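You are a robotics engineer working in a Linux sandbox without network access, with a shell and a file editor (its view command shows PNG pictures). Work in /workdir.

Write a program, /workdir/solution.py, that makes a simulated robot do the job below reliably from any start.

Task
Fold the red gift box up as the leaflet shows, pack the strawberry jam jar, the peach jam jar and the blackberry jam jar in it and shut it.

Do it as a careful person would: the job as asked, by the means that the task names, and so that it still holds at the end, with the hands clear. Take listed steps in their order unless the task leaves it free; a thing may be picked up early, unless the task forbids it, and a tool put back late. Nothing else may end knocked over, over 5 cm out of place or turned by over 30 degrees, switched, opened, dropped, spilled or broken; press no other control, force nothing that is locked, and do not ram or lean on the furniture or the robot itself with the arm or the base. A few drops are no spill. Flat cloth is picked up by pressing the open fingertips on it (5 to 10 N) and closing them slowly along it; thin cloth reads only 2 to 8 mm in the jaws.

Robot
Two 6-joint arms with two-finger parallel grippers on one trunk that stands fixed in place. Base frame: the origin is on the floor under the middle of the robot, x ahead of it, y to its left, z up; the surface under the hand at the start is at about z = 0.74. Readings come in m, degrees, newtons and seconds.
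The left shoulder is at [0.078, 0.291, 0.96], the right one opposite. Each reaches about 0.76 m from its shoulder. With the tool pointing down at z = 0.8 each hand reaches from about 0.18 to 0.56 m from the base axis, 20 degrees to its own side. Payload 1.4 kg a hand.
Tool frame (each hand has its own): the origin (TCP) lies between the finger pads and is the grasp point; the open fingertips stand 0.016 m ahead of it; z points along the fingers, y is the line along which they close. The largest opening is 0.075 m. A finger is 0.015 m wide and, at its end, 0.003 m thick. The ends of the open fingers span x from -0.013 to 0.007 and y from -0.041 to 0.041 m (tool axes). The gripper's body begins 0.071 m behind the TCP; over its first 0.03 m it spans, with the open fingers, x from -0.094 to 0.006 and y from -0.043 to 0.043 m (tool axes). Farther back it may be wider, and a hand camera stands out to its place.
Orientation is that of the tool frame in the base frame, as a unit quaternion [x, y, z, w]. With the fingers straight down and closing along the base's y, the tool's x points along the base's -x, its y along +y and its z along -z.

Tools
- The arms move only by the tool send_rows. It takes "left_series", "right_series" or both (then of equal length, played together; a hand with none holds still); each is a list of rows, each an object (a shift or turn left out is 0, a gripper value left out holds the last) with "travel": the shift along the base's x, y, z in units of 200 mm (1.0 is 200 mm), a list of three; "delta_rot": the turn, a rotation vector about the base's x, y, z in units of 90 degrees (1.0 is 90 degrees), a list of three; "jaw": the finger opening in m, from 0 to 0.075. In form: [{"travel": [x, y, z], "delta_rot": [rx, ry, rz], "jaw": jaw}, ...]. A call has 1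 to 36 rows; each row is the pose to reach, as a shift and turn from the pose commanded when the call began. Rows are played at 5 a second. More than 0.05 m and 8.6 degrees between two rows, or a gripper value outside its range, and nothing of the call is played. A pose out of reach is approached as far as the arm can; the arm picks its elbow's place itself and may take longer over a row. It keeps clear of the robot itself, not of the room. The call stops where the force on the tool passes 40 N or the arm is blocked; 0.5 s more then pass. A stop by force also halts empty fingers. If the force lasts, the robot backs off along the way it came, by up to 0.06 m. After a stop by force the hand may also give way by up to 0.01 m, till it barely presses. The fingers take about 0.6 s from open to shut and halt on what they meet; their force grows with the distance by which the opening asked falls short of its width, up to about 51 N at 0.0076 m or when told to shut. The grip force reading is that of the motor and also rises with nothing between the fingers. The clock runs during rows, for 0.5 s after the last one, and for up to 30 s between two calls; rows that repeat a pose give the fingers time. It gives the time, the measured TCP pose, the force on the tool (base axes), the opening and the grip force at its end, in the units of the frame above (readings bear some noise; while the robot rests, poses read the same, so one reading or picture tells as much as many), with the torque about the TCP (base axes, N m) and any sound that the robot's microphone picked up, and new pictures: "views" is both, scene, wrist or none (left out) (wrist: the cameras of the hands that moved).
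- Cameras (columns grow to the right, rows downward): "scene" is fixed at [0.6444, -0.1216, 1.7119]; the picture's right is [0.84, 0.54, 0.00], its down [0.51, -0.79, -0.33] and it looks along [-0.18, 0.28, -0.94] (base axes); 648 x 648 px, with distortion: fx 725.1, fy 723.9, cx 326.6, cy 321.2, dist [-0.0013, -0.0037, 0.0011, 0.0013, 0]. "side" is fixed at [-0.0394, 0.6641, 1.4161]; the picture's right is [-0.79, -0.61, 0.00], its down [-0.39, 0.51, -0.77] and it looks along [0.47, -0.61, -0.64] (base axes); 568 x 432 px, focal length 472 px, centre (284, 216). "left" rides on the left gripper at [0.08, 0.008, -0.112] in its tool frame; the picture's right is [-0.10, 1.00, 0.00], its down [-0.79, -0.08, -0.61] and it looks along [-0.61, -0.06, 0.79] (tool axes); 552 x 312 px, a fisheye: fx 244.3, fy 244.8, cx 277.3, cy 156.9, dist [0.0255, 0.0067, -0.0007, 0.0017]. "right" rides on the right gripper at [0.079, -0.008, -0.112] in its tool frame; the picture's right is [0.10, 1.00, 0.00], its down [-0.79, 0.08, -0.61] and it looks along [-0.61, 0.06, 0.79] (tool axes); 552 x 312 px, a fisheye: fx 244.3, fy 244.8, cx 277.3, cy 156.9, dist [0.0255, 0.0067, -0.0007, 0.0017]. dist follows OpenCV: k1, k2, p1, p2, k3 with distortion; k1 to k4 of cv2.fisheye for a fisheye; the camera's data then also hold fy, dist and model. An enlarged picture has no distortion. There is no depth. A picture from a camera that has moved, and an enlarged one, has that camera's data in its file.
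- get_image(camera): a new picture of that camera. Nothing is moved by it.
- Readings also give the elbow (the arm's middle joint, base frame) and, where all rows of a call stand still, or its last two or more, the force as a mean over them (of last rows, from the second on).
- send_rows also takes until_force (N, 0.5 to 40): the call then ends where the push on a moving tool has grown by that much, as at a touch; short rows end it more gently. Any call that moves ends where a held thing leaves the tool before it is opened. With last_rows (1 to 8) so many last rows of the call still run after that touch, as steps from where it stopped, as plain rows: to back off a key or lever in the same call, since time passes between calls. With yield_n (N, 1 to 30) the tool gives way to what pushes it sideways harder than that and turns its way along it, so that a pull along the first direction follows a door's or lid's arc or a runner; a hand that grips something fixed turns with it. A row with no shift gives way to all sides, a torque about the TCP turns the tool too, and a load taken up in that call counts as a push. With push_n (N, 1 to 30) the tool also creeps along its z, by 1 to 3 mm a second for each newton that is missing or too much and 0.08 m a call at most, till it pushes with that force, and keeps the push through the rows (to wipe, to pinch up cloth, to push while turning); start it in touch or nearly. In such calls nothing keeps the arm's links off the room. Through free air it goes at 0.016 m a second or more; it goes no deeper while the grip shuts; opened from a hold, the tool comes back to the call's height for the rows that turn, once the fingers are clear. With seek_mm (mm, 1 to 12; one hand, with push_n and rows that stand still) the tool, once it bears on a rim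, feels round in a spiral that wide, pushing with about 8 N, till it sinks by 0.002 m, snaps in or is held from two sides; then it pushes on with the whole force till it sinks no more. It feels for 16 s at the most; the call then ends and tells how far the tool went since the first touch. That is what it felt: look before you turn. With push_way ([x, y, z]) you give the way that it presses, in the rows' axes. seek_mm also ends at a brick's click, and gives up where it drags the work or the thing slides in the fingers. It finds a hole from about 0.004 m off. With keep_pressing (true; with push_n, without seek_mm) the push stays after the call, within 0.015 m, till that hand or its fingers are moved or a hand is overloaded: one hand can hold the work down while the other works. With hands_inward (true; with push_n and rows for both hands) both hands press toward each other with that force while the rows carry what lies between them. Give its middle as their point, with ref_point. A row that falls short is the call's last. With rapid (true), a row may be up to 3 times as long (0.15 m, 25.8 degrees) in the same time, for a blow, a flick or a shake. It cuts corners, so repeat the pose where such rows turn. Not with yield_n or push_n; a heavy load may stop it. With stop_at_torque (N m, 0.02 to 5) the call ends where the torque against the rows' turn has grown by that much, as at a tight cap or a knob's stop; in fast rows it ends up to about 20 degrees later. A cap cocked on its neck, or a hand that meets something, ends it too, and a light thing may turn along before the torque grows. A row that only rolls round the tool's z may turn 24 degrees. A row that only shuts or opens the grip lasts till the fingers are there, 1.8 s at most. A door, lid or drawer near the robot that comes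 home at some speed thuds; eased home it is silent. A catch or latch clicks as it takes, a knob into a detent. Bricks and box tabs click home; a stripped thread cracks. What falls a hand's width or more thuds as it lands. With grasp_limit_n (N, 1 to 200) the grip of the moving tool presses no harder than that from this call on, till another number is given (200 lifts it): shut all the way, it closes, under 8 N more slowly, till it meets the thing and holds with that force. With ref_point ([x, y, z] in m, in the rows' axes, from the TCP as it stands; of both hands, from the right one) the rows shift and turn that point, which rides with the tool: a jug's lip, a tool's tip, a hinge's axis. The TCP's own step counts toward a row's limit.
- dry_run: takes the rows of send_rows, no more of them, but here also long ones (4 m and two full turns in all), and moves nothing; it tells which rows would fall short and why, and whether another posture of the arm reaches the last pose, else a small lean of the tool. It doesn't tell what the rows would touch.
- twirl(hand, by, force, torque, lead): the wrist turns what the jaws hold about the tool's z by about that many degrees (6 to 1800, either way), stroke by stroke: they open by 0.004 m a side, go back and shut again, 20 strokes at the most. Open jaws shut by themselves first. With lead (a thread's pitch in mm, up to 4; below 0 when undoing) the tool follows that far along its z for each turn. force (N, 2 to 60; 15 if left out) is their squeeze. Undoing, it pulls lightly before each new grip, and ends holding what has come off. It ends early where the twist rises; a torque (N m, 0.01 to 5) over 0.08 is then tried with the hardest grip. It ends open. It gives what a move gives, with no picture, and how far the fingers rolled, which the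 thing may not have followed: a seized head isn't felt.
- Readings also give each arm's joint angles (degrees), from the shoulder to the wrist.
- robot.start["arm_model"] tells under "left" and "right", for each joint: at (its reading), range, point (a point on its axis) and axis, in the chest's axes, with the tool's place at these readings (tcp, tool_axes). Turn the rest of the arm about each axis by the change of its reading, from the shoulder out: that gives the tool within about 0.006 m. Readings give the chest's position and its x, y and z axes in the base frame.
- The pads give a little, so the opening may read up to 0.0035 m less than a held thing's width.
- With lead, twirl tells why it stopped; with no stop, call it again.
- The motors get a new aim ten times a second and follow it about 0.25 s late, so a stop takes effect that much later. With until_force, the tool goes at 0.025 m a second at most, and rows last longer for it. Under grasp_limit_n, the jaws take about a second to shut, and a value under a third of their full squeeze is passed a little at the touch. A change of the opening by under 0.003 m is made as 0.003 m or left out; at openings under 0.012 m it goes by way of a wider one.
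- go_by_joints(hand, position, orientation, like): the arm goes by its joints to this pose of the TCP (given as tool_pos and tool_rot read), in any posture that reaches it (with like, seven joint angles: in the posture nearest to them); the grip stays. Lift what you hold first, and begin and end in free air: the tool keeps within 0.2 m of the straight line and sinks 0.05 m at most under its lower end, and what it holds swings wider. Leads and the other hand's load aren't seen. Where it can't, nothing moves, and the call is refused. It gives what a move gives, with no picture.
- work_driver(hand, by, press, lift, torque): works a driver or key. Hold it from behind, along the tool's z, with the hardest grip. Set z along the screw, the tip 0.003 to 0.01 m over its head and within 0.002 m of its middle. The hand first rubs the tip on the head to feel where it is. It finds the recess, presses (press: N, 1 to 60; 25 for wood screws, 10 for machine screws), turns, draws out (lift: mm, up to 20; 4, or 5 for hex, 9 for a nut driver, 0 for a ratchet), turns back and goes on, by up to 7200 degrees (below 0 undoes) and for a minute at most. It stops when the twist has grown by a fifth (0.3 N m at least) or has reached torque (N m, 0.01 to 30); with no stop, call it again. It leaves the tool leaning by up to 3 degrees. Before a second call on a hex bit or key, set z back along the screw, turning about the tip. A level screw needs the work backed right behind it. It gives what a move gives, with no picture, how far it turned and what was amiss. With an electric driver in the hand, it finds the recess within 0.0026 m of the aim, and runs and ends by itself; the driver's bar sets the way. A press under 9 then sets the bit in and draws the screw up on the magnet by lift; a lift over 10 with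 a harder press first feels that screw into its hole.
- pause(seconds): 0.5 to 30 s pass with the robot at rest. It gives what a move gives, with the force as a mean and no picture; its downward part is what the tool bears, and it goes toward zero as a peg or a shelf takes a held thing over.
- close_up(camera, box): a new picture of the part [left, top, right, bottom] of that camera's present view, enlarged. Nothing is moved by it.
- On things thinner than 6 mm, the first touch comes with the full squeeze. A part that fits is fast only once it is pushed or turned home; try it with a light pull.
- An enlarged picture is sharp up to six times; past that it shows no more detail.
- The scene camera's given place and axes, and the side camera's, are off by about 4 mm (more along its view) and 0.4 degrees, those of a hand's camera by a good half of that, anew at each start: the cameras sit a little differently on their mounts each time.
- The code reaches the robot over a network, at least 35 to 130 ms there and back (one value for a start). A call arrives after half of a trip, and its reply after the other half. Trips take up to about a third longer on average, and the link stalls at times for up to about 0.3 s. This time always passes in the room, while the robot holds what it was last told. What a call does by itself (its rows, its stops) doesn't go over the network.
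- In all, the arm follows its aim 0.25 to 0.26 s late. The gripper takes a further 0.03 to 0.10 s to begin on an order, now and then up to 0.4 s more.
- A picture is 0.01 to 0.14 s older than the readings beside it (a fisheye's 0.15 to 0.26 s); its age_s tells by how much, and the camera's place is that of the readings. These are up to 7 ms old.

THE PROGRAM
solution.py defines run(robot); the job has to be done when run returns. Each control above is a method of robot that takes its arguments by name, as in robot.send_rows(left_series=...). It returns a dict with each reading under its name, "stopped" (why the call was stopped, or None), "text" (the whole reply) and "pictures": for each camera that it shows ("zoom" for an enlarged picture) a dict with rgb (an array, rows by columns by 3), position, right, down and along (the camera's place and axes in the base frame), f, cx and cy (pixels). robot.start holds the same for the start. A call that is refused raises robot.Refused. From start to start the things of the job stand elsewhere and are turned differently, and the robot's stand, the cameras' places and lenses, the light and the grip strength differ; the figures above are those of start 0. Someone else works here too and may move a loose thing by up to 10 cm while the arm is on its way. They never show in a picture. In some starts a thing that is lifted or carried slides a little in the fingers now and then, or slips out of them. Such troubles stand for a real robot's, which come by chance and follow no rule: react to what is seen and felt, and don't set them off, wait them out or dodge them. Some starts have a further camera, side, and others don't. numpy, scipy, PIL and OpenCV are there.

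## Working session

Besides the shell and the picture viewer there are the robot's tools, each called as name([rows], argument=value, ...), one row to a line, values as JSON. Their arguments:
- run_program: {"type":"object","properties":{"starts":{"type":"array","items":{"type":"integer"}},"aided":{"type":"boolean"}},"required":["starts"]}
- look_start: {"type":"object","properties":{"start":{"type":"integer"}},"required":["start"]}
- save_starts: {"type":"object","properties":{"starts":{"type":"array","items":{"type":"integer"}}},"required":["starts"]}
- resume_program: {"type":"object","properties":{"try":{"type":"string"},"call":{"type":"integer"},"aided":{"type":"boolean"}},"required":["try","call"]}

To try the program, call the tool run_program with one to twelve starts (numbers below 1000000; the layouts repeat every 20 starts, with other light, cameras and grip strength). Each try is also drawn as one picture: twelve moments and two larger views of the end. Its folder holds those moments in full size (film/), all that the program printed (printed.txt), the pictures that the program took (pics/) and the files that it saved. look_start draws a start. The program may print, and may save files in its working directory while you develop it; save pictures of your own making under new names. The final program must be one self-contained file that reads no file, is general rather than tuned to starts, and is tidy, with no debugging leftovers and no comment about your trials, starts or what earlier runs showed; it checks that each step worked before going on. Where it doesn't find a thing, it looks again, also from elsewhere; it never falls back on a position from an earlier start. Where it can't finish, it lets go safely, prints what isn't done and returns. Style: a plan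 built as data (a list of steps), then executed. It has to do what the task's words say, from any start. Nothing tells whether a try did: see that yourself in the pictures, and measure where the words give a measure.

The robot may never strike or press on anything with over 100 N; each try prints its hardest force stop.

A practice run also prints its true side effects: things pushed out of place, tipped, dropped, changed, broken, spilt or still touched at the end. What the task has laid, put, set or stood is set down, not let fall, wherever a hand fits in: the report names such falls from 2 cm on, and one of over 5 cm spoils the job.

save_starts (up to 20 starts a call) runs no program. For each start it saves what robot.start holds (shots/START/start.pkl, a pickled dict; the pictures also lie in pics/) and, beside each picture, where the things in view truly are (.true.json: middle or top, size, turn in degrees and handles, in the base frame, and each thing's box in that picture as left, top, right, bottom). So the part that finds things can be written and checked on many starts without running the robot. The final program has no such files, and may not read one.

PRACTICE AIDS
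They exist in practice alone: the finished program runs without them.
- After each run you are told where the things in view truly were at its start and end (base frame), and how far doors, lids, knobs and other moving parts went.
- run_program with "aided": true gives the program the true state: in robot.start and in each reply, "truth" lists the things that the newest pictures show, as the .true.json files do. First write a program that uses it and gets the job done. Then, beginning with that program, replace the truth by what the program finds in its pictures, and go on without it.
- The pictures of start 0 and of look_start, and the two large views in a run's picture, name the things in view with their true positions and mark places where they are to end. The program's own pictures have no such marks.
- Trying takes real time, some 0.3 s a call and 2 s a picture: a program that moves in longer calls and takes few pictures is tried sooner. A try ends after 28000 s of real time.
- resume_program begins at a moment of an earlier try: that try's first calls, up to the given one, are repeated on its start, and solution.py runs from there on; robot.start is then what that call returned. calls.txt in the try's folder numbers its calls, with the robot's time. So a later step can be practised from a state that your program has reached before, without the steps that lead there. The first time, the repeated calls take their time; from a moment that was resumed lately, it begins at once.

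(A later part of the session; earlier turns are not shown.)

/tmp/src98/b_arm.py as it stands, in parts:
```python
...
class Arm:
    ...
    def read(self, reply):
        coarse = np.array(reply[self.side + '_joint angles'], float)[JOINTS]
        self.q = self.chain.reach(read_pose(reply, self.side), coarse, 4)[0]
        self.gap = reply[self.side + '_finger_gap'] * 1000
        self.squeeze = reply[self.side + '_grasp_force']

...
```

```bash
cd /workdir; for d in runs/093_* runs/095_* runs/098_*; do [ -f $d/log.txt ] && echo "$d $(grep -c '## 2 lift' $d/log.txt) $(grep -c '## 1 lift' $d/log.txt) $(grep -c '## 3 lift' $d/log.txt) | $(sed -n '/## 2 lift/,/MARK/p' $d/log.txt | grep 'span_flap l' | grep ' S' | grep -v 'S0' | awk '{print $4,$6}' | tr '\n' ' ' | cut -c1-150)"; done
```

```text
runs/093_start200 1 1 2 | l(8,218,3) g53.6 l(8,218,3) g53.5 l(7,219,3) g52.0 l(7,219,3) g52.0 
runs/093_start201 2 1 2 | l(10,218,2) g52.2 l(10,218,2) g52.2 l(7,220,2) g47.6 l(7,220,2) g47.6 
runs/093_start202 1 1 2 | l(6,221,3) g56.2 l(5,219,3) g52.2 
runs/093_start203 1 1 2 | l(6,220,2) g50.2 l(6,220,2) g50.2 
runs/093_start204 1 1 2 | l(7,220,2) g52.1 l(7,220,2) g52.1 
runs/093_start205 1 1 2 | l(2,219,2) g53.6 l(2,220,2) g51.1 
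runs/093_start206 1 1 2 | l(6,222,3) g57.2 l(6,219,3) g52.8 l(6,221,3) g54.1 l(6,220,3) g52.0 
runs/093_start207 1 1 2 | l(5,219,2) g54.0 l(5,220,2) g51.8 
runs/093_start208 1 1 2 | l(8,222,0) g47.4 l(8,222,0) g47.4 
runs/093_start209 1 1 2 | l(5,221,3) g49.0 l(5,221,3) g46.9 
runs/093_start210 1 1 2 | l(5,220,2) g53.7 l(5,220,2) g52.4 
runs/093_start211 1 1 2 | l(5,220,-0) g54.5 l(5,222,0) g52.0 
runs/095_start212 1 1 2 | l(5,222,1) g46.1 l(5,223,1) g44.3 l(5,219,1) g50.8 l(5,219,1) g50.8 
runs/095_start213 2 1 2 | l(5,220,-0) g53.8 l(5,221,-0) g51.7 l(8,222,0) g48.6 l(8,222,0) g48.3 
runs/095_start214 1 1 2 | l(7,221,2) g50.4 l(7,221,2) g50.4 
runs/095_start215 1 1 2 | l(8,220,3) g50.4 l(8,220,3) g50.4 
runs/095_start216 1 1 2 | l(6,220,3) g53.2 l(6,220,3) g53.2 l(6,220,3) g52.4 l(6,220,3) g52.4 
runs/095_start217 1 1 2 | l(9,218,2) g51.7 l(9,218,2) g51.7 
runs/095_start218 2 1 2 | l(8,219,3) g52.6 l(8,220,3) g52.6 l(8,220,3) g52.1 l(8,220,3) g52.1 
runs/095_start219 1 2 2 | l(6,221,3) g53.2 l(6,220,3) g48.4 
runs/095_start220 1 1 2 | l(6,218,2) g52.4 l(6,218,2) g52.4 
runs/095_start221 1 1 2 | l(9,220,2) g51.9 l(9,220,2) g51.7 
runs/095_start222 2 1 2 | l(4,219,2) g53.6 l(4,219,2) g51.8 l(7,219,2) g50.8 l(7,219,2) g50.8 
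runs/095_start223 1 1 2 | l(5,221,2) g46.7 l(5,221,2) g46.7 
runs/098_start224 1 1 2 | l(7,219,2) g54.0 l(7,219,2) g54.0 l(9,220,2) g51.8 l(9,221,2) g50.0 
runs/098_start225 1 1 2 | l(4,220,2) g52.9 l(4,220,2) g52.9 l(5,219,2) g52.1 l(5,219,2) g52.1 
runs/098_start226 0 0 0 | 
runs/098_start227 2 1 2 | l(5,218,3) g54.3 l(5,219,3) g52.8 l(4,220,2) g54.3 l(4,220,2) g52.1 l(5,220,3) g48.6 l(5,220,3) g48.6 
runs/098_start228 1 1 2 | l(5,223,1) g42.9 l(5,223,1) g42.9 l(7,221,1) g50.8 l(7,221,1) g50.8 
runs/098_start229 1 1 2 | l(6,219,3) g51.2 l(7,219,3) g51.2 
runs/098_start230 2 1 2 | l(7,220,3) g50.4 l(7,221,3) g50.4 l(7,219,3) g52.8 l(7,219,3) g52.8 l(5,220,3) g52.4 l(5,220,3) g52.4 
runs/098_start231 1 1 2 | l(6,220,-0) g52.8 l(6,220,-0) g52.8 l(6,223,-0) g48.4 l(6,223,-0) g48.4 
runs/098_start232 1 1 2 | l(6,221,0) g48.6 l(6,222,0) g45.8 l(5,220,1) g49.0 l(5,220,0) g49.0 
runs/098_start233 1 1 2 | l(9,220,-0) g52.4 l(9,220,-0) g52.4 
runs/098_start234 2 1 2 | l(6,220,1) g53.8 l(7,220,1) g51.7 l(8,220,1) g51.5 l(8,220,1) g49.9 
runs/098_start235 5 1 0 | l(9,219,3) g51.8 l(9,219,3) g51.8 l(9,220,3) g48.6 l(9,220,3) g48.6 l(7,220,3) g47.8 l(7,220,3) g47.8 l(10,220,3) g51.7 l(10,220,3) g51.7 l(16,219,4) 
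```

```bash
cd /workdir; for d in 093_start201 095_start213 095_start218 095_start222 098_start227 098_start230 098_start234; do echo == $d; sed -n '/## 2 lift/,/MARK/p' runs/$d/log.txt | grep -v "approach\|settle\|MARK\|!!" | grep " S[1-9]\|TROUB\|UNF\|##\|S0" | cut -d' ' -f4- | cut -c1-90 | head -19; done
```

```text
== 093_start201
the tuck flap off the table [386. 159. -24.]
l(10,218,2) e(0,0,-1) g52.2 S10 box 1,4,1,1,0
l(10,218,2) e(0,0,-1) g52.2 S10 box 1,4,1,1,0
l(9,218,3) e(0,-0,-1) g52.2 S9 tuck=2 box 1,4,1,1,0
l(9,218,5) e(0,0,-1) g52.2 S9 tuck=8 box 1,4,1,1,0
l(10,218,8) e(0,0,-1) g51.9 S8 tuck=14 box 1,4,1,1,0
l(9,213,9) e(1,-4,-4) g34.2 S0 tuck=0 box 2,4,1,1,0
'tuck': 0}
the tuck flap off the table [391. 166. -24.]
l(7,220,2) e(-1,3,-0) g47.6 S8 box 1,5,0,1,0
l(7,220,2) e(-1,3,-0) g47.6 S9 box 1,5,0,1,0
l(7,220,3) e(-1,0,-1) g47.6 S9 tuck=3 box 1,5,0,1,0
l(7,220,5) e(-1,0,-1) g47.6 S9 tuck=7 box 1,5,0,1,0
l(7,220,8) e(-1,0,-1) g47.6 S9 tuck=13 box 1,5,0,0,0
l(7,219,11) e(-1,0,-1) g47.6 S9 tuck=20 box 1,5,0,1,0
l(7,217,15) e(-1,-0,-1) g47.6 S8 tuck=30 box 1,5,0,1,0
l(7,214,20) e(-1,-1,-1) g47.6 S8 tuck=42 box 1,5,0,1,0
l(7,208,25) e(-1,-2,0) g47.3 S8 tuck=57 box 1,5,0,1,0
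l(6,210,27) e(-3,-1,-1) g32.2 S0 tuck=27 box 1,3,0,1,0
== 095_start213
the tuck flap off the table [404. 160. -24.]
l(5,220,-0) e(-1,0,-3) g53.8 S5 box -1,2,-1,1,0
l(5,221,-0) e(-1,1,-3) g51.7 S10 box -1,2,-1,1,0
l(6,220,1) e(-1,-1,-3) g51.5 S10 tuck=3 box -1,2,-1,1,0
l(5,220,3) e(-2,-1,-3) g51.4 S9 tuck=7 box -1,2,-1,1,0
l(6,220,6) e(-1,-1,-3) g51.2 S8 tuck=14 box -1,2,-1,1,0
l(5,217,8) e(-1,-4,-5) g41.0 S0 tuck=0
l(0,204,5) e(-6,-11,-12) g10.6 S0 box -0,5,-1,1,0
'tuck': 2}
the tuck flap off the table [406. 166. -24.]
l(8,222,0) e(1,3,-2) g48.6 S6 box -2,3,-1,1,0
l(8,222,0) e(0,3,-2) g48.3 S11 box -2,3,-1,1,0
l(8,222,1) e(0,-0,-3) g48.3 S12 tuck=2 box -2,3,-1,1,0
l(8,222,3) e(0,-0,-3) g48.3 S12 tuck=7 box -2,3,-1,1,0
l(8,221,6) e(0,-0,-3) g48.3 S11 tuck=13 box -2,3,-1,1,0
l(8,221,9) e(1,-1,-3) g47.8 S8 tuck=20 box -2,3,-1,1,0
l(8,218,13) e(0,-1,-3) g47.7 S11 tuck=30 box -2,3,-1,1,0
l(9,215,18) e(0,-1,-3) g47.7 S10 tuck=41 box -2,3,-1,1,0
l(9,210,23) e(1,-2,-2) g47.5 S10 tuck=56 box -2,3,-1,1,0
== 095_start218
the tuck flap off the table [385. 161. -24.]
l(8,219,3) e(-0,1,1) g52.6 S9 box -0,3,0,1,0
l(8,220,3) e(-1,1,1) g52.6 S10 box -0,3,0,1,0
l(8,219,3) e(-1,-0,-1) g52.5 S8 tuck=3 box -0,3,0,1,0
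l(8,219,6) e(-1,-0,-1) g52.4 S7 tuck=8 box -0,3,0,1,0
l(8,220,9) e(-1,1,-0) g51.0 S9 tuck=14 box -0,3,0,1,0
l(8,214,10) e(0,-3,-3) g34.3 S0 tuck=3 box 1,4,0,1,0
l(5,210,11) e(-2,-5,-5) g2.3 S0 box 1,7,0,1,0
'tuck': 2}
the tuck flap off the table [389. 167. -24.]
l(8,220,3) e(-0,2,1) g52.1 S8 box -0,4,0,1,0
l(8,220,3) e(-0,2,1) g52.1 S8 box -0,4,0,1,0
l(8,220,4) e(0,-1,-0) g52.0 S7 tuck=6 box -0,4,0,1,0
l(8,220,6) e(-0,-0,-0) g51.9 S6 tuck=11 box -0,4,0,1,0
l(8,219,9) e(0,-0,-1) g50.4 S8 tuck=17 box -0,4,0,1,0
l(9,219,12) e(0,0,-1) g49.3 S10 tuck=21 box -0,4,0,1,0
l(9,217,16) e(0,0,-1) g49.0 S9 tuck=30 box -0,4,0,1,0
l(9,214,21) e(0,0,-2) g48.4 S12 tuck=42 box -0,4,0,1,0
l(9,209,26) e(1,-0,-1) g48.1 S11 tuck=57 box -0,4,0,1,0
== 095_start222
the tuck flap off the table [385. 160. -24.]
l(4,219,2) e(-4,1,-1) g53.6 S5 box 0,4,0,1,0
l(4,219,2) e(-4,1,-1) g51.8 S12 box 0,4,0,1,0
l(4,219,2) e(-4,-0,-2) g51.8 S11 tuck=2 box 0,4,0,1,0
l(4,219,5) e(-4,-0,-2) g51.8 S10 tuck=8 box 0,4,0,1,0
l(4,219,7) e(-4,0,-2) g51.5 S10 tuck=13 box 0,4,0,1,0
l(4,218,11) e(-4,-0,-2) g51.1 S8 tuck=21 box 0,4,0,1,0
l(4,209,10) e(-3,-7,-7) g28.1 S0 tuck=4 box 1,4,0,1,0
'tuck': 1}
the tuck flap off the table [388. 164. -24.]
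l(7,219,2) e(-1,2,-0) g50.8 S7 box 0,5,0,1,0
l(7,219,2) e(-1,2,-0) g50.8 S7 box 0,5,0,1,0
l(6,219,2) e(-2,-0,-2) g50.8 S7 tuck=6 box 0,5,0,1,0
l(6,220,5) e(-2,0,-2) g50.4 S7 tuck=10 box 0,5,0,1,0
l(7,220,7) e(-1,1,-2) g49.0 S12 tuck=13 box 0,5,0,1,0
l(7,219,10) e(-1,0,-2) g49.0 S12 tuck=20 box 0,5,0,1,0
l(7,217,15) e(-1,0,-2) g48.6 S11 tuck=29 box 0,5,0,1,0
l(7,214,20) e(-1,0,-2) g48.6 S11 tuck=41 box 0,5,0,1,0
l(7,208,25) e(-1,-0,-2) g48.2 S9 tuck=56 box 0,5,0,1,0
== 098_start227
the tuck flap off the table [384. 161. -24.]
l(5,218,3) e(-2,-0,0) g54.3 S5 box 0,3,-0,1,0
l(5,219,3) e(-2,0,0) g52.8 S12 box 0,3,-0,1,0
l(4,228,2) e(-2,0,-0) g36.9 S0 tuck=1 box -0,-5,-0,1,0
l(4,220,2) e(-1,1,-0) g54.3 S5 box 1,4,-1,1,0
l(4,220,2) e(-1,0,-0) g52.1 S8 box 1,4,-1,1,0
l(5,219,3) e(-1,-1,-1) g52.1 S9 tuck=3 box 1,4,-1,1,0
l(4,220,5) e(-1,-0,-1) g51.7 S8 tuck=8 box 1,4,-1,1,0
l(5,220,8) e(-1,0,-1) g50.2 S8 tuck=14 box 1,4,-1,1,0
l(6,220,12) e(-0,1,-1) g47.9 S13 tuck=20 box -0,3,-1,1,0
l(5,207,9) e(1,-6,-8) g17.9 S0 tuck=4 box 2,8,-1,1,0
the tuck flap off the table [386. 162. -23.]
l(5,220,3) e(-0,2,0) g48.6 S6 box -0,4,-1,1,0
l(5,220,3) e(-0,2,0) g48.6 S10 box -0,4,-1,1,0
l(5,221,3) e(-1,0,-1) g48.6 S9 tuck=8 box -0,4,-1,1,0
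l(4,221,5) e(-1,1,-1) g48.6 S10 tuck=12 box -0,4,-1,1,0
l(5,220,8) e(-1,0,-1) g48.6 S9 tuck=18 box -0,4,-1,1,0
l(5,219,11) e(-1,0,-1) g48.3 S10 tuck=25 box -0,4,-1,1,0
l(5,217,16) e(-1,0,-1) g48.3 S9 tuck=34 box -0,4,-1,1,0
== 098_start230
the tuck flap off the table [385. 160. -24.]
l(7,220,3) e(0,2,0) g50.4 S10 box 1,4,-0,1,0
l(7,221,3) e(0,2,0) g50.4 S9 box 1,4,-0,1,0
l(7,220,3) e(0,-0,-1) g50.4 S8 tuck=3 box 1,4,-0,1,0
l(7,220,5) e(0,-0,-1) g50.4 S8 tuck=8 box 1,4,-0,1,0
l(8,220,8) e(0,-0,-1) g50.4 S7 tuck=14 box 1,4,-0,1,0
l(8,220,11) e(1,-0,-1) g48.0 S14 tuck=19 box 1,3,-0,1,0
l(8,211,11) e(2,-4,-6) g26.8 S0 tuck=4 box 2,6,-0,1,0
'tuck': -5}
the tuck flap off the table [390. 166. -24.]
l(7,219,3) e(-1,1,0) g52.8 S7 box -0,4,-0,1,0
l(7,219,3) e(-1,1,0) g52.8 S6 box -0,4,-0,1,0
l(5,230,4) e(-1,1,2) g34.4 S0 tuck=6 box -0,-6,-0,1,0
l(5,220,3) e(-1,-0,0) g52.4 S9 box 0,3,-0,1,0
l(5,220,3) e(-1,-0,0) g52.4 S9 box 0,3,-0,1,0
l(6,219,3) e(-0,-1,-1) g52.4 S8 tuck=9 box 0,3,-0,1,0
l(5,220,6) e(-0,-0,-1) g52.0 S8 tuck=14 box 0,3,-0,1,0
l(6,220,9) e(-0,1,-1) g49.2 S10 tuck=20 box 0,3,-0,1,0
l(6,219,11) e(0,0,-1) g49.2 S8 tuck=27 box 0,3,-0,1,0
== 098_start234
the tuck flap off the table [397. 162. -24.]
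l(6,220,1) e(-1,1,-1) g53.8 S4 box 1,3,0,1,0
l(7,220,1) e(-1,1,-1) g51.7 S11 box 1,3,0,1,0
l(7,220,2) e(-1,-0,-2) g51.7 S11 tuck=2 box 1,3,0,1,0
l(7,220,4) e(-1,0,-2) g51.5 S9 tuck=7 box 1,3,0,1,0
l(7,219,7) e(-1,-0,-2) g51.3 S8 tuck=13 box 1,3,0,1,0
l(7,219,10) e(0,-0,-2) g48.5 S12 tuck=19 box 1,3,0,1,0
l(7,209,10) e(-0,-6,-7) g28.5 S0 tuck=5 box 1,5,0,1,0
'tuck': -2}
the tuck flap off the table [399. 166. -24.]
l(8,220,1) e(-1,2,-1) g51.5 S6 box 1,4,0,1,0
l(8,220,1) e(-1,3,-1) g49.9 S12 box 1,4,0,1,0
l(8,220,2) e(-0,-0,-2) g49.9 S12 tuck=8 box 1,4,0,1,0
l(8,220,4) e(-0,0,-2) g49.7 S11 tuck=12 box 1,4,0,1,0
l(8,220,7) e(-0,-0,-2) g49.5 S10 tuck=18 box 1,4,0,1,0
l(9,219,10) e(0,-1,-2) g49.2 S9 tuck=25 box 1,4,0,1,0
l(9,217,15) e(0,-1,-2) g49.0 S7 tuck=34 box 1,4,0,1,0
l(9,214,19) e(0,-1,-3) g48.3 S13 tuck=45 box 1,4,0,1,0
l(9,208,24) e(1,-1,-2) g47.8 S11 tuck=60 box 1,4,0,1,0
```

```bash
cd /workdir; cat src/e_rig.py
```

```text
# ---------------------------------------------------------------- moving

Aim = namedtuple('Aim', 'T push jaw', defaults=(FREE, None))


def lean(toward, tilt, camera):
    """Tool axes: the fingers point down, tilted toward a level direction; the camera's side is given."""
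    x = unit([camera[0], camera[1], 0])
    return rot(np.cross(unit([toward[0], toward[1], 0]), Z), tilt) @ np.c_[x, np.cross(-Z, x), -Z]


def at(place, R, point=TIP, force=None, jaw=None):
    """The aim that puts a point of the tool at a place, pushing there with a force."""
    push = FREE if force is None else np.r_[force, np.cross(R @ point, force) / 1000]
    return Aim(pose(R, place - R @ point), push, jaw)


def fingertip(R, toward, gap, corner=0):
    """The end of the pad of the finger that lies toward a direction."""
    return TIP + [corner, np.sign(R[:, 1] @ toward) * gap / 2, 0]


def placed(B, aim):
    return Aim(B @ aim.T, (aim.push.reshape(2, 3) @ B[:3, :3].T).ravel(), aim.jaw)


def backed(aim, distance):
    """The same aim, drawn back along the fingers and without its push."""
    return Aim(aim.T @ shift(0, 0, -distance), FREE, aim.jaw)


def raised(aim, height):
    return Aim(shift(0, 0, height) @ aim.T, FREE, aim.jaw)


class Rig:
    """Both arms, and the calls that move them."""

    def __init__(self, robot):
        self.robot = robot
        self.arms = {side: Arm(robot.start, side) for side in HANDS}
        self.clicks = 0
        self.adrift = set()     # the hands whose commanded pose is known only roughly

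    def move(self, hand, aims, speed=20, spin=5, rest=2, **options):
        """Take the tool through the aims on straight lines, by at most speed mm and spin degrees a row."""
        arm, rows = self.arms[hand], []
        last, row = Aim(arm.aim, arm.row.push, arm.row.jaw), arm.row
        for aim in aims:
            aim = aim._replace(jaw=last.jaw if aim.jaw is None else aim.jaw)
            distance, angle = apart(last.T, aim.T)
            count = int(np.ceil(max(distance / speed, angle / spin, norm((aim.push - last.push)[:3]) / 2.5,
                                    abs(aim.jaw - last.jaw) / max(speed, 5), 0.1)))
            steps = np.arange(1, count + 1.0)
            if rest and aim.T is aims[-1].T and distance > 8 * count:
                steps = np.insert(steps, -1, count - 0.25)
            for t in steps / count:
                push = last.push + t * (aim.push - last.push)
                q = arm.solve(blend(last.T, aim.T, t), row.q, row.way, push)
                way = np.clip(row.way + (q - row.q) / 0.12, -1, 1)
                jaw = last.jaw + t * (aim.jaw - last.jaw)
                row = arm.make_row(q, way, push, jaw if aim.jaw or jaw > LEAST_SHUT else 0)
                rows.append(row)
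            last = aim
        return self.play({hand: rows + [row] * rest}, **options)

    def swing(self, routes, jaw=None, rest=2, **options):
        """Take free arms through postures, joint by joint; the fingers go to jaw at the end."""
        plans = {}
        for hand, route in routes.items():
            arm = self.arms[hand]
            if hand in self.adrift:
                self.anchor(hand)
            arm.bias, row, plans[hand] = np.zeros(6), arm.row, []
            for goal in route:
                for q in np.linspace(row.q, goal, int(abs(goal - row.q).max() / 6.5) + 2)[1:]:
                    way = np.clip(row.way + (q - row.q) / 0.12, -1, 1)
                    row = arm.make_row(q, way, FREE, row.jaw)
                    plans[hand].append(row)
                plans[hand].append(row)
            plans[hand].append(row if jaw is None else row._replace(jaw=jaw))
        count = max(map(len, plans.values())) + rest - 2
        return self.play({hand: rows + rows[-1:] * (count - len(rows)) for hand, rows in plans.items()}, **options)

    def grip(self, hand, jaw, force=200, rows=4):
        """Move the fingers alone; gives the opening at which they end."""
        arm = self.arms[hand]
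        self.play({hand: [arm.row._replace(jaw=jaw)] * rows}, grasp_limit_n=force)
        return arm.gap

    def settle(self, hand, tolerance=2.5, limit=1):
        """Nudge an arm until its fingertips are where they are aimed, by at most limit degrees a joint."""
        arm = self.arms[hand]
        for _ in range(3):
            if norm(apply(arm.now, TIP) - apply(arm.aim, TIP)) < tolerance:
                break
            row, miss = arm.row, arm.row.q - arm.q
            off = abs(miss) > 0.2
            arm.bias = np.clip(arm.bias + (miss - 0.15 * np.sign(miss)) * (off & (miss * row.way > 0)), -limit, limit)
            self.play({hand: [arm.make_row(row.q, np.where(off, np.sign(miss), row.way), row.push, row.jaw)] * 2})

    def anchor(self, hand):
        """Rows count from the pose last commanded, which a stop leaves unknown: command a known one."""
        arm = self.arms[hand]
        T, like = arm.row.command, np.zeros(7)
        like[JOINTS] = arm.q
        try:
            arm.read(self.robot.go_by_joints(hand=hand, position=list(T[:3, 3] / 1000), like=list(like),
                                             orientation=list(Rotation.from_matrix(T[:3, :3]).as_quat())))
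            self.adrift.discard(hand)
        except self.robot.Refused:
            pass

    def play(self, plans, slips=3, **options):
        """Send the hands' rows, in as many calls as it takes; go on after a stop for card shifting in the fingers."""
        queue, commands = [], {hand: self.arms[hand].row.command for hand in plans}
        for rows in zip(*plans.values()):
            rows = dict(zip(plans, rows))
            count = int(max(max(np.divide(apart(commands[h], rows[h].command), (46, 8.2))) for h in rows)) + 1
            queue += [{h: row._replace(command=blend(commands[h], row.command, k / count)) for h, row in rows.items()}
                      for k in range(1, count + 1)]
            commands = {h: row.command for h, row in rows.items()}
        while queue:
            batch = queue[:36]
            series = {hand + '_series': [self.order(hand, rows[hand]) for rows in batch] for hand in plans}
            reply = self.robot.send_rows(**series, **options)
            for arm in self.arms.values():
                arm.read(reply)
            for hand, row in batch[-1].items():
                self.arms[hand].row = row
            self.clicks += 'click' in str(reply.get('heard'))
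            stop = reply['stopped'] or next((key for key in reply if 'out of reach' in key), None)
            if not stop:
                queue = queue[36:]
                continue
            for hand in HANDS if reply['stopped'] else plans:
                arm = self.arms[hand]
                before, arm.row = arm.row, Row(read_pose(reply, hand), arm.q, np.zeros(6), FREE, arm.row.jaw)
                self.adrift.add(hand)
                if not reply['stopped']:
                    self.anchor(hand)
                elif hand not in plans and before.push.any() and slips:
                    self.play({hand: [before] * 2}, 0)
            if 'left the tool' not in stop or not slips:
                raise (Trouble if reply['stopped'] else Cramped)(stop)
            done = int(''.join(filter(str.isdigit, stop.split('row')[-1][:4])) or 1)
            rest = queue[min(done, len(batch)) - 1:]
            return self.play({hand: [rows[hand] for rows in rest] for hand in plans}, slips - 1, **options)

    def order(self, hand, row):
        start = self.arms[hand].row.command
        return {'travel': list((row.command[:3, 3] - start[:3, 3]) / 200),
                'delta_rot': list(turn_of(row.command[:3, :3] @ start[:3, :3].T) / 90),
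                'jaw': float(row.jaw) / 1000}
```

```bash
cd /workdir; cat > /tmp/s1.py <<'E'
import glob,re
for d in sorted(glob.glob('runs/09[358]_*')):
    try: L=open(d+'/log.txt').read().split('\n')
    except: continue
    out={}; sec=None; last=None
    for l in L:
        if l.startswith('##'):
            sec=l.split()[1] if 'lift' in l else None
            if sec: out.setdefault(sec,[]).append('|')
        elif sec:
            m=re.search(r'(\w+/\w+) l\((-?\d+),(-?\d+),(-?\d+)\).* g([\d.]+)( S\d+)?',l)
            if m and m[1]=='lift_flap/span_flap' and m[6] or m and m[1]=='span_flap/release' and m[6]: out[sec].append('%.0f'%float(m[5]))
            elif m and m[1]=='lift_flap/span_flap' and int(m[4])>15: out[sec].append('/')
            if l.startswith('UNF'): out[sec].append('FAIL')
    print(d[5:],*(' '.join(v).ljust(34) for v in out.values()))
E
python3 /tmp/s1.py
```

```text
093_start200 | 58 54                            | 54 54 36 / 52 52                 | 55 55 | 59 57                   
093_start201 | 55 54                            | 52 52 FAIL | 48 48               | 59 57 | 74 74 60 57             
093_start202 | 55 55                            | 56 52                            | 60 58 | 60 58                   
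093_start203 | 55 55                            | 50 50                            | 59 56 | 52 52 36 / 58 55        
093_start204 | 55 52                            | 52 52                            | 58 56 | 55 52 33 / 58 58        
093_start205 | 56 53                            | 54 51                            | 59 59 | 60 58                   
093_start206 | 55 55                            | 57 53 38 / 54 52                 | 60 60 | 60 60                   
093_start207 | 57 57                            | 54 52                            | 60 57 | 59 55                   
093_start208 | 52 50 30 / 57 57                 | 47 47                            | 58 58 | 59 56                   
093_start209 | 56 56                            | 49 47                            | 54 54 | 74 74 61 55             
093_start210 | 55 55                            | 54 52                            | 59 57 | 61 58                   
093_start211 | 57 55                            | 54 52                            | 58 58 | 59 59                   
095_start212 | 58 57                            | 46 44 30 / 51 51                 | 59 59 | 74 59 56                
095_start213 | 54 54                            | 54 52 FAIL | 49 48               | 57 57 | 56 56                   
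095_start214 | 56 55                            | 50 50                            | 60 58 | 55 55                   
095_start215 | 56 56                            | 50 50                            | 59 59 | 55 55                   
095_start216 | 58 58 42 / 56 54                 | 53 53 36 / 52 52                 | 58 55 | 64 62 42 / 60 60        
095_start217 | 58 56                            | 52 52                            | 59 57 | 74 74 59 56             
095_start218 | 58 54                            | 53 53 FAIL | 52 52               | 60 58 | 59 57                   
095_start219 | 56 56 FAIL | 56 56               | 53 48                            | 60 60 | 55 50 33 / 56 56        
095_start220 | 55 54                            | 52 52                            | 58 58 | 55 53 36 / 63 63 47 / 60 58
095_start221 | 53 53                            | 52 52                            | 59 56 | 55 52 36 / 62 57        
095_start222 | 55 55                            | 54 52 FAIL | 51 51               | 63 61 38 / 60 58 | 56 56        
095_start223 | 55 54                            | 47 47                            | 59 57 | 57 57                   
098_start224 | 55 55                            | 54 54 38 / 52 50                 | 58 58 | 58 54 37 / 59 59        
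098_start225 | 56 56                            | 53 53 36 / 52 52                 | 56 56 | 74 74 59 56             
098_start226
098_start227 | 59 59 43 / 55 55                 | 54 53 37 / 54 52 | 49 49         | 60 57 | 56 56                   
098_start228 | 54 54                            | 43 43 34 / 51 51                 | 59 56 | 59 56                   
098_start229 | 52 52                            | 51 51                            | 58 55 | 59 57                   
098_start230 | 54 54                            | 50 50 FAIL | 53 53 34 / 52 52    | 54 54 | 56 56                   
098_start231 | 55 52                            | 53 53 53 / 48 48                 | 55 53 33 / 59 57 | 59 56        
098_start232 | 57 55                            | 49 46 29 / 49 49                 | 54 51 35 / 62 60 | 50 48 32 / 58 58
098_start233 | 54 50 39 / 58 56                 | 52 52                            | 56 56 | 53 53 41 / 56 56        
098_start234 | 53 53                            | 54 52 FAIL | 52 50               | 58 58 | 57 57                   
098_start235 | 54 54                            | 52 52 FAIL | 49 49 FAIL | 48 48 FAIL | 52 52 FAIL | 52 52 FAIL
```

```bash
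cd /workdir; cat src/y_plan.py; cat src/h_survey.py; cat dev/x2.py dev/mk.sh
```

```text
# ---------------------------------------------------------------- the plan

def uses(hand, *aims):
    return [(hand, aim) for aim in aims]


def crease_uses(panel):
    return uses('left', *(on_crease(panel, roll, height, SPANS[panel].before, 4.6, press) for roll, height, press in (
        (-3, 60, 0), (-3, 4, 0), (5, 4, 15), (25, 4, 15), (55, 6, 15))))


def pinch_uses(pinch, shapes):
    return uses('left', pinch.over({pinch.panel: 20}), pinch.astride({pinch.panel: 20}), *map(pinch.aim, shapes))


def end_uses(e):
    """The poses of the hand that folds the ears and creases the flap at one end, and of the one that holds."""
    ears = [on_ear(e, wall, angle) for wall in ('front', 'back') for angle in (0, 50, 90, 130, 175)]
    return uses(HAND_AT[-e], CLAMPS[-e].aim({'front': 90}), CLAMPS[-e].over({'front': 80})) + uses(
        HAND_AT[e], *ears, on_ear(e, 'back', 0, 60), scoop(e, 0, 20, 32, 16, 5), backed(scoop(e, 0, 20, 32, 16, 5), 50),
        scoop(e, 70, 55, 32, 22), deep_pinch(e, 42, 50, 60), deep_pinch(e, 0, 105, 0))


def roll_uses(e):
    start = before_roll(e, 22)
    return uses(HAND_AT[e], raised(backed(start, 45), 35), start, rising(e, 88), on_side(e, rock=7), on_side(e, 14))


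WALLS_UP = {'front': 85, 'back': 80, 'tuck': 20}
BUILT = {**lid_shape(0, 15), 'front': 90, **{name + end: 90 for name in ('front ear', 'back ear', 'outer', 'top', 'inner') for end in 'LR'}}

FOR_FRONT = Station(np.array([375, 220, -5]), FLAT, crease_uses('front') + pinch_uses(
    FRONT_PINCH, [{'front': angle} for angle in (90, 120, 146)]))
FOR_BACK = Station(np.array([385, 160, -24]), {'front': 83}, crease_uses('tuck') + uses(
    'right', on_base(6), on_base(75)) + pinch_uses(TUCK_PINCH, map(back_shape, (30, 65, 100, 125, 150))))
FOR_FLAPS = Station(np.array([375, 225, -90]), WALLS_UP, crease_uses('innerL') + crease_uses('innerR') + uses(
    'left', TUCK_PINCH.aim(WALLS_UP)) + end_uses(1))
FOR_SIDES = Station(np.array([388, 202, -89]), {**WALLS_UP, 'outerR': 22, 'topR': 46, 'innerR': 17},
                    end_uses(-1) + roll_uses(-1) + roll_uses(1) + uses(
    'right', backed(on_lid_edge(1, 56, 2, 44), 80), on_lid_edge(1, 56, 2, 44), on_lid_edge(1, 74, 2),
    on_lid_edge(1, 90, 2)))
FOR_JARS = Station(np.array([385, 100, -90]), BUILT, uses('right', on_side(1), *(
    aim for x in SLOTS.values() for aim in into_box(x, 0, 20 if x > 20 else 30)[::4])))
FOR_LID = Station(np.array([420, 130, -80]), BUILT, [
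    (HAND_AT[e], aim) for e in END for aim in (
        backed(before_wing(e, BUILT), 45), on_wing(e, BUILT, 90, 46), on_wing(e, BUILT, 172, 8),
        EDGES[e].over(BUILT), EDGES[e].aim(BUILT))] + uses(
    'right', EDGES[1].aim(lid_shape(10, 98)), backed(EDGES[1].aim(lid_shape(10, 98)), 45)) + uses(
    'left', raised(wedged(10, 98, -12), 40), wedged(60, 125, 30), on_lid(89, -18, 56)))

# A step is done with the box at its station.  It is finished when its check says so (without one: when it has
# run to its end) and its folds are at least so far.
Step = namedtuple('Step', 'what action arguments folds check station', defaults=((), {}, None, None))
SIDES = {-1: 'left', 1: 'right'}


def at_station(station, *steps):
    return [step._replace(station=station) for step in steps]


def lifting(what, panel):
    return Step(f'lift the {what} off the table', lift_flap, (panel,), check=is_lifted)


def end_steps(e):
    return [*(Step(f'fold the {SIDES[e]} {wall} ear in', fold_ear, (e, wall), {f'{wall} ear{END[e]}': 76})
              for wall in ('back', 'front')),
            Step(f'crease the {SIDES[e]} side flap', crease_top, (e,), {'outer' + END[e]: 8})]


def jar_steps(name):
    return [Step(f'take the {name} jam jar', take_jar, (name,), check=is_taken),
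            Step(f'stand the {name} jam jar in the box', set_jar, (name,), check=is_packed)]


# The plan, in stages.  Within a stage, a step that has come undone is done again.
PLAN = [
    [Step('find the blank and the jars', survey),
     *(Step(f'calibrate the {hand} arm', calibrate, (hand,)) for hand in HANDS[::-1])],
    at_station(FOR_FRONT, lifting('front wall', 'front'), Step('fold the front wall up', raise_front, (), {'front': 55})),
    at_station(FOR_BACK, lifting('tuck flap', 'tuck'), Step('fold the back wall up', raise_back, (), {'back': 50})),
    at_station(FOR_FLAPS, *(lifting(f'{SIDES[e]} side flap', 'inner' + END[e]) for e in (1, -1)), *end_steps(1)),
    at_station(FOR_SIDES, *end_steps(-1)),
    at_station(FOR_SIDES, *(Step(f'roll the {SIDES[e]} side wall in and lock it', build_side, (e,), check=is_locked)
                            for e in END)) + at_station(FOR_JARS, Step('see that the side walls hold', check_sides)),
    at_station(FOR_JARS, *(step for name in SLOTS for step in jar_steps(name))),
    at_station(FOR_LID, *(Step(f'fold the {SIDES[e]} lid wing', fold_wing, (e,), {'wing' + END[e]: 84}) for e in (1, -1))),
    [Step('tuck the lid in', shut_lid, check=is_tucked, station=FOR_LID), Step('press the lid home', press_lid, check=is_shut)],
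    [Step('take the hands away and check the box', finish)],
]
TRIES = 5


def is_finished(job, step):
    ran = step.check(job, *step.arguments) if step.check else step.what in job.done
    return ran and all(job.angles.get(name, 0) >= least for name, least in step.folds.items())


def perform(job, step):
    job.done.discard(step.what)
    try:
        step.action(job, *step.arguments)
        if step.folds and job.working not in job.holds:
            job.look()
        job.done.add(step.what)
    except (Trouble, job.robot.Refused) as trouble:
        print(f'Could not {step.what}: {trouble}.')
        job.recover()
        if isinstance(trouble, Cramped) and step.station:
            job.shunned.append(place_of(job.B))
            job.home = None


def work_through(job, stage):
    """Do the first unfinished step of a stage until none is left; gives the steps that could not be done."""
    tries, job.shunned = Counter(), []
    while left := [k for k, step in enumerate(stage) if not is_finished(job, step)]:
        step = stage[left[0]]
        if not is_brought(job, step.station):
            step = Step('move the box to where the hands can work on it', bring, (step.station,))
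        tries[left[0], step.what] += 1
        if tries[left[0], step.what] > TRIES:
            break
        job.so_far_so_good = lambda: (all(is_finished(job, earlier) for earlier in stage[:left[0]])
                                      and is_brought(job, step.station))
        perform(job, step)
    return [stage[k] for k in left]


def give_up(job, steps):
    with suppress(Trouble):
        put_back(job)
    job.recover()
    for hand in HANDS:
        with suppress(Trouble):
            job.park(hand)
    print('Not done:', '; '.join(dict.fromkeys(step.what for step in steps)) + '.')


def run(robot):
    job = Job(robot)
    for number, stage in enumerate(PLAN):
        if left := work_through(job, stage):
            return give_up(job, left + [step for later in PLAN[number + 1:] for step in later])
    print('The box is folded, packed and shut.')
# ---------------------------------------------------------------- getting ready

def survey(job):
    """Clear the view, find the blank and the jars, and map the table."""
    first = job.view('scene')
    sights = [(first, job.arms_in(first))]
    job.rig.swing({hand: [arm.chain.posture(parking(hand).T)] for hand, arm in job.arms.items()}, OPEN)
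    job.B, job.scene_fix = None, np.eye(4)
    job.look()
    zoom = job.close_up(surface(FLAT, job.B))
    T, agreeing = locate_camera(zoom, job.B, (12, 6, 3, 3), [4, 4, 8, 0.4, 0.4, 0.4])
    expect(agreeing > 80, 'the blank does not have the shape in the leaflet')
    job.scene_fix = T @ inv(zoom.T)
    for name in LID_HUES:
        job.look_for_jar(name)
    view = job.view('scene')
    sights.append((view, job.arms_in(view)))
    blank = widened(view.draw(frames(FLAT, job.B)) != 0, 3)
    job.room.survey([(view, widened(arms, 24) | blank) for view, arms in sights])


def viewpoints(job, hand, count):
    """Postures, as unlike each other as may be, from which a hand's camera sees most of the blank."""
    arm, space, lens = job.arms[hand], Space(job, hand), View(job.robot.start['pictures'][hand])
    card = surface(FLAT, job.B)[::20]
    middle = (card.mean(0) + [380, 230 if hand == 'left' else 50, TABLE]) / 2
    found = []
    for u in np.random.default_rng(0).uniform(-1, 1, (300, 6)):
        aim = at(middle + u[:3] * [90, 90, 22] + 98 * Z, lean(heading(180 * u[3]), 55 * abs(u[4]),
                                                            heading(180 + 100 * u[5])), jaw=OPEN)
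        pixels = lens.project(card, aim.T @ arm.mount) / lens.size
        in_sight = (abs(pixels - [0.5, 0.33]) < [0.43, 0.31]).all(1).mean() > 0.5
        if in_sight and job.ease(hand, [aim]) > 12 and space.clearance(arm.posture(aim.T), OPEN) > 28:
            found.append(arm.posture(aim.T))
    expect(len(found) >= count, f'the {hand} camera cannot be brought over the blank')
    scaled = np.array(found) * [2, 2, 2, 1, 1, 0.6]
    chosen = [norm(scaled - scaled.mean(0), axis=1).argmin()]
    while len(chosen) < count:
        chosen.append(cdist(scaled, scaled[chosen]).min(1).argmax())
    tour = [arm.q]
    while chosen:
        chosen.sort(key=lambda k: abs(found[k] - tour[-1]).max())
        tour.append(found[chosen.pop(0)])
    return tour[1:]


def calibrate(job, hand):
    """Learn where an arm truly is, from how its camera sees the blank."""
    arm, sightings, B = job.arms[hand], [], job.B
    for q in viewpoints(job, hand, 8):
        job.rig.swing({hand: Space(job, hand).route(arm.row.q, q, OPEN)}, rest=3)
        view = job.view(hand)
        for reaches in ((30, 20, 12, 6, 3, 3), (3, 2)):
            view.T, agreeing = locate_camera(view, B, reaches, [10, 10, 10, 3.5, 3.5, 3.5])
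        if agreeing > 50:
            sightings.append((arm.q, arm.row.way, view.T))
    job.park(hand)
    job.look()
    expect(apart(B, job.B)[0] < 2 and apart(B, job.B)[1] < 1, 'the blank was moved meanwhile')
    expect(len(sightings) >= 5, f'the {hand} camera hardly saw the blank')

    def misses(errors):
        cameras = [(arm.camera(q, way, errors=errors), T) for q, way, T in sightings]
        return np.hstack([np.r_[C[:3, 3] - T[:3, 3], 2 * turn_of(C[:3, :3] @ T[:3, :3].T)] for C, T in cameras])
    rough = solve_robustly(misses, ERROR_MEAN, 20.0, ERROR_SPREAD * 20, ERROR_MEAN, rounds=2)[0]
    errors, miss, _ = solve_robustly(misses, rough, 0.7, ERROR_SPREAD, ERROR_MEAN)
    expect(np.median(abs(miss)) < 0.9, f'the pictures of the {hand} camera disagree')
    arm.errors = errors


# ---------------------------------------------------------------- turning the blank

def turned(v, angle):
    c, s = cos(angle), sin(angle)
    return np.stack([v[..., 0] * c - v[..., 1] * s, v[..., 0] * s + v[..., 1] * c], -1)


def slide(spot, way, step=15, count=12):
    """The places (x, y, yaw) that the blank goes through while it is pushed square on at a spot of its edge."""
    middle, gyration = np.array([0, 45]), 135
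    lever = spot - middle
    spin = (lever[0] * way[1] - lever[1] * way[0]) / gyration ** 2
    scale = step / norm(way + spin * turned(lever, 90))
    yaws = np.degrees(spin * scale * np.arange(count + 1))
    steps = turned((way - spin * turned(middle, 90)) * scale, (yaws[1:] + yaws[:-1]) / 2)
    return np.c_[np.vstack([(0, 0), steps.cumsum(0)]), yaws]


PUSH_SPOTS, PUSH_WAYS = np.array([((e * x, y), (e * u, v)) for e in END for x, y, u, v in (
    (185, -42.1, 0, 1), (185, 42.1, 0, -1), (211, 22, -1, 0), (211, -22, -1, 0), (129.4, -66, -1, 0),
    (129.4, 66, -1, 0), (74.6, 207, -1, 0), (100, 180.1, -0.33, -0.94), (30, 245.2, 0, -1), (10, 245.2, 0, -1),
    (28, -104.2, 0, 1), (55, -104.2, 0, 1), (82, -104.2, 0, 1))]).swapaxes(0, 1)
SLIDES = np.array([slide(*push) for push in zip(PUSH_SPOTS, PUSH_WAYS)])
HULL = polyline([*(corners := cv2.convexHull(surface(FLAT)[:, :2].astype('f4'))[:, 0]), corners[0]], 40)


def at_edge(push, step, side, off, height):
    """The shut fingertips off a spot of the edge, after so many steps of the push."""
    way, (x, y, yaw) = np.r_[PUSH_WAYS[push], 0], SLIDES[push, step]
    aim = at(np.r_[PUSH_SPOTS[push], height] - off * way, lean(way, 0, side * np.cross(way, Z)), jaw=0)
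    return placed(pose(rot(Z, yaw), (x, y, 0)), aim)


def plan_push(job, goal):
    """The first of a few pushes that bring the blank nearest to the goal: (hand, spot, steps, camera side), or None."""
    def cost(places):
        return norm((places - goal) * [1, 0.7, 2.6], axis=-1)

    def on_map(places, points):
        flat = places[..., None, :2] + turned(points, places[..., None, 2])
        return np.concatenate([flat, np.full((*flat.shape[:-1], 1), TABLE)], -1)

    def room(places):
        return np.minimum(job.room.clearance(on_map(places, HULL)).min(-1) - 12, places[..., 0] - job.room.edge - 50)

    @lru_cache(maxsize=None)
    def ease(place, hand, push, side, step):
        return job.ease(hand, [placed(on_table(*place), at_edge(push, step, side, 12, height))
                               for height in ((1,) if step else (1, 50))])

    def pushers(place, push, steps, needed):
        return ((hand, push, steps, side) for hand, side in product(HANDS, (-1, 1))
                if all(ease(tuple(place), hand, push, side, step) > needed for step in range(0, steps + 4, 4)))
    now = place_of(job.B)
    states, firsts, best, floor = now[None], [None], (cost(now), None), min(0, room(now)) - 2
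    for level in range(5):
        start = states[:, None, None]
        places = np.concatenate([start[..., :2] + turned(SLIDES[..., :2], start[..., 2]),
                                 start[..., 2:] + SLIDES[..., 2:]], -1)
        finger = on_map(places, (PUSH_SPOTS - 15 * PUSH_WAYS)[:, None, None])[..., 0, :]
        fine = (room(places) > floor) & ((finger[..., 0] > job.room.edge + 5) | (finger[..., 0] <= finger[..., :1, 0]))
        costs = np.where(np.logical_and.accumulate(fine, -1) & (np.arange(13) > 0), cost(places), np.inf)
        kept = {}
        for k, push, steps in zip(*np.unravel_index(np.argsort(costs, None)[:2000], costs.shape)):
            place = places[k, push, steps]
            cell = tuple((place / [25, 25, 8]).round())
            if costs[k, push, steps] < np.inf and len(kept) < 40 and cell not in kept:
                if how := next(pushers(states[k], push, steps, 10 if level else 4), None):
                    kept[cell] = place, firsts[k] or how
        if not kept or best[0] < 8 * (level + 1):
            break
        states, firsts = np.array([place for place, _ in kept.values()]), [first for _, first in kept.values()]
        best = min(best, (cost(states[0]) + 8 * (level + 1), firsts[0]), key=lambda option: option[0])
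    return best[1]


def push_blank(job, goal):
    """Push the flat blank by its edges until it lies about at a place."""
    height = 0.0
    for _ in range(14):
        plan = plan_push(job, goal)
        if plan is None:
            break
        hand, push, steps, side = plan
        before, job.working = job.B, hand
        job.park(OTHER[hand])
        job.travel(hand, placed(job.B, at_edge(push, 0, side, 12, 40)))
        job.look()
        if apart(before, job.B)[0] > 12:
            continue
        job.move(hand, [at_edge(push, 0, side, 12, 9)])
        job.rig.settle(hand, 4)
        job.move(hand, [at_edge(push, 0, side, 12, height - 0.5)], speed=3, rest=1)
        job.move(hand, [at_edge(push, step, side, 3, height) for step in range(steps + 1)], speed=8, rest=3)
        job.move(hand, [at_edge(push, steps, side, 8, 3), at_edge(push, steps, side, 8, 35)], rest=0)
        x, y, yaw = SLIDES[push, steps]
        before, job.B = job.B, job.B @ pose(rot(Z, yaw), (x, y, 0))
        job.look()
        if apart(before, job.B)[0] < 0.3 * np.hypot(x, y):
            height = max(height - 0.7, -2)


def run(robot):
    go(Job(Spy(robot)))
cd /workdir; cat src/[a-y]_*.py dev/aid.py dev/$1.py > solution.py
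```

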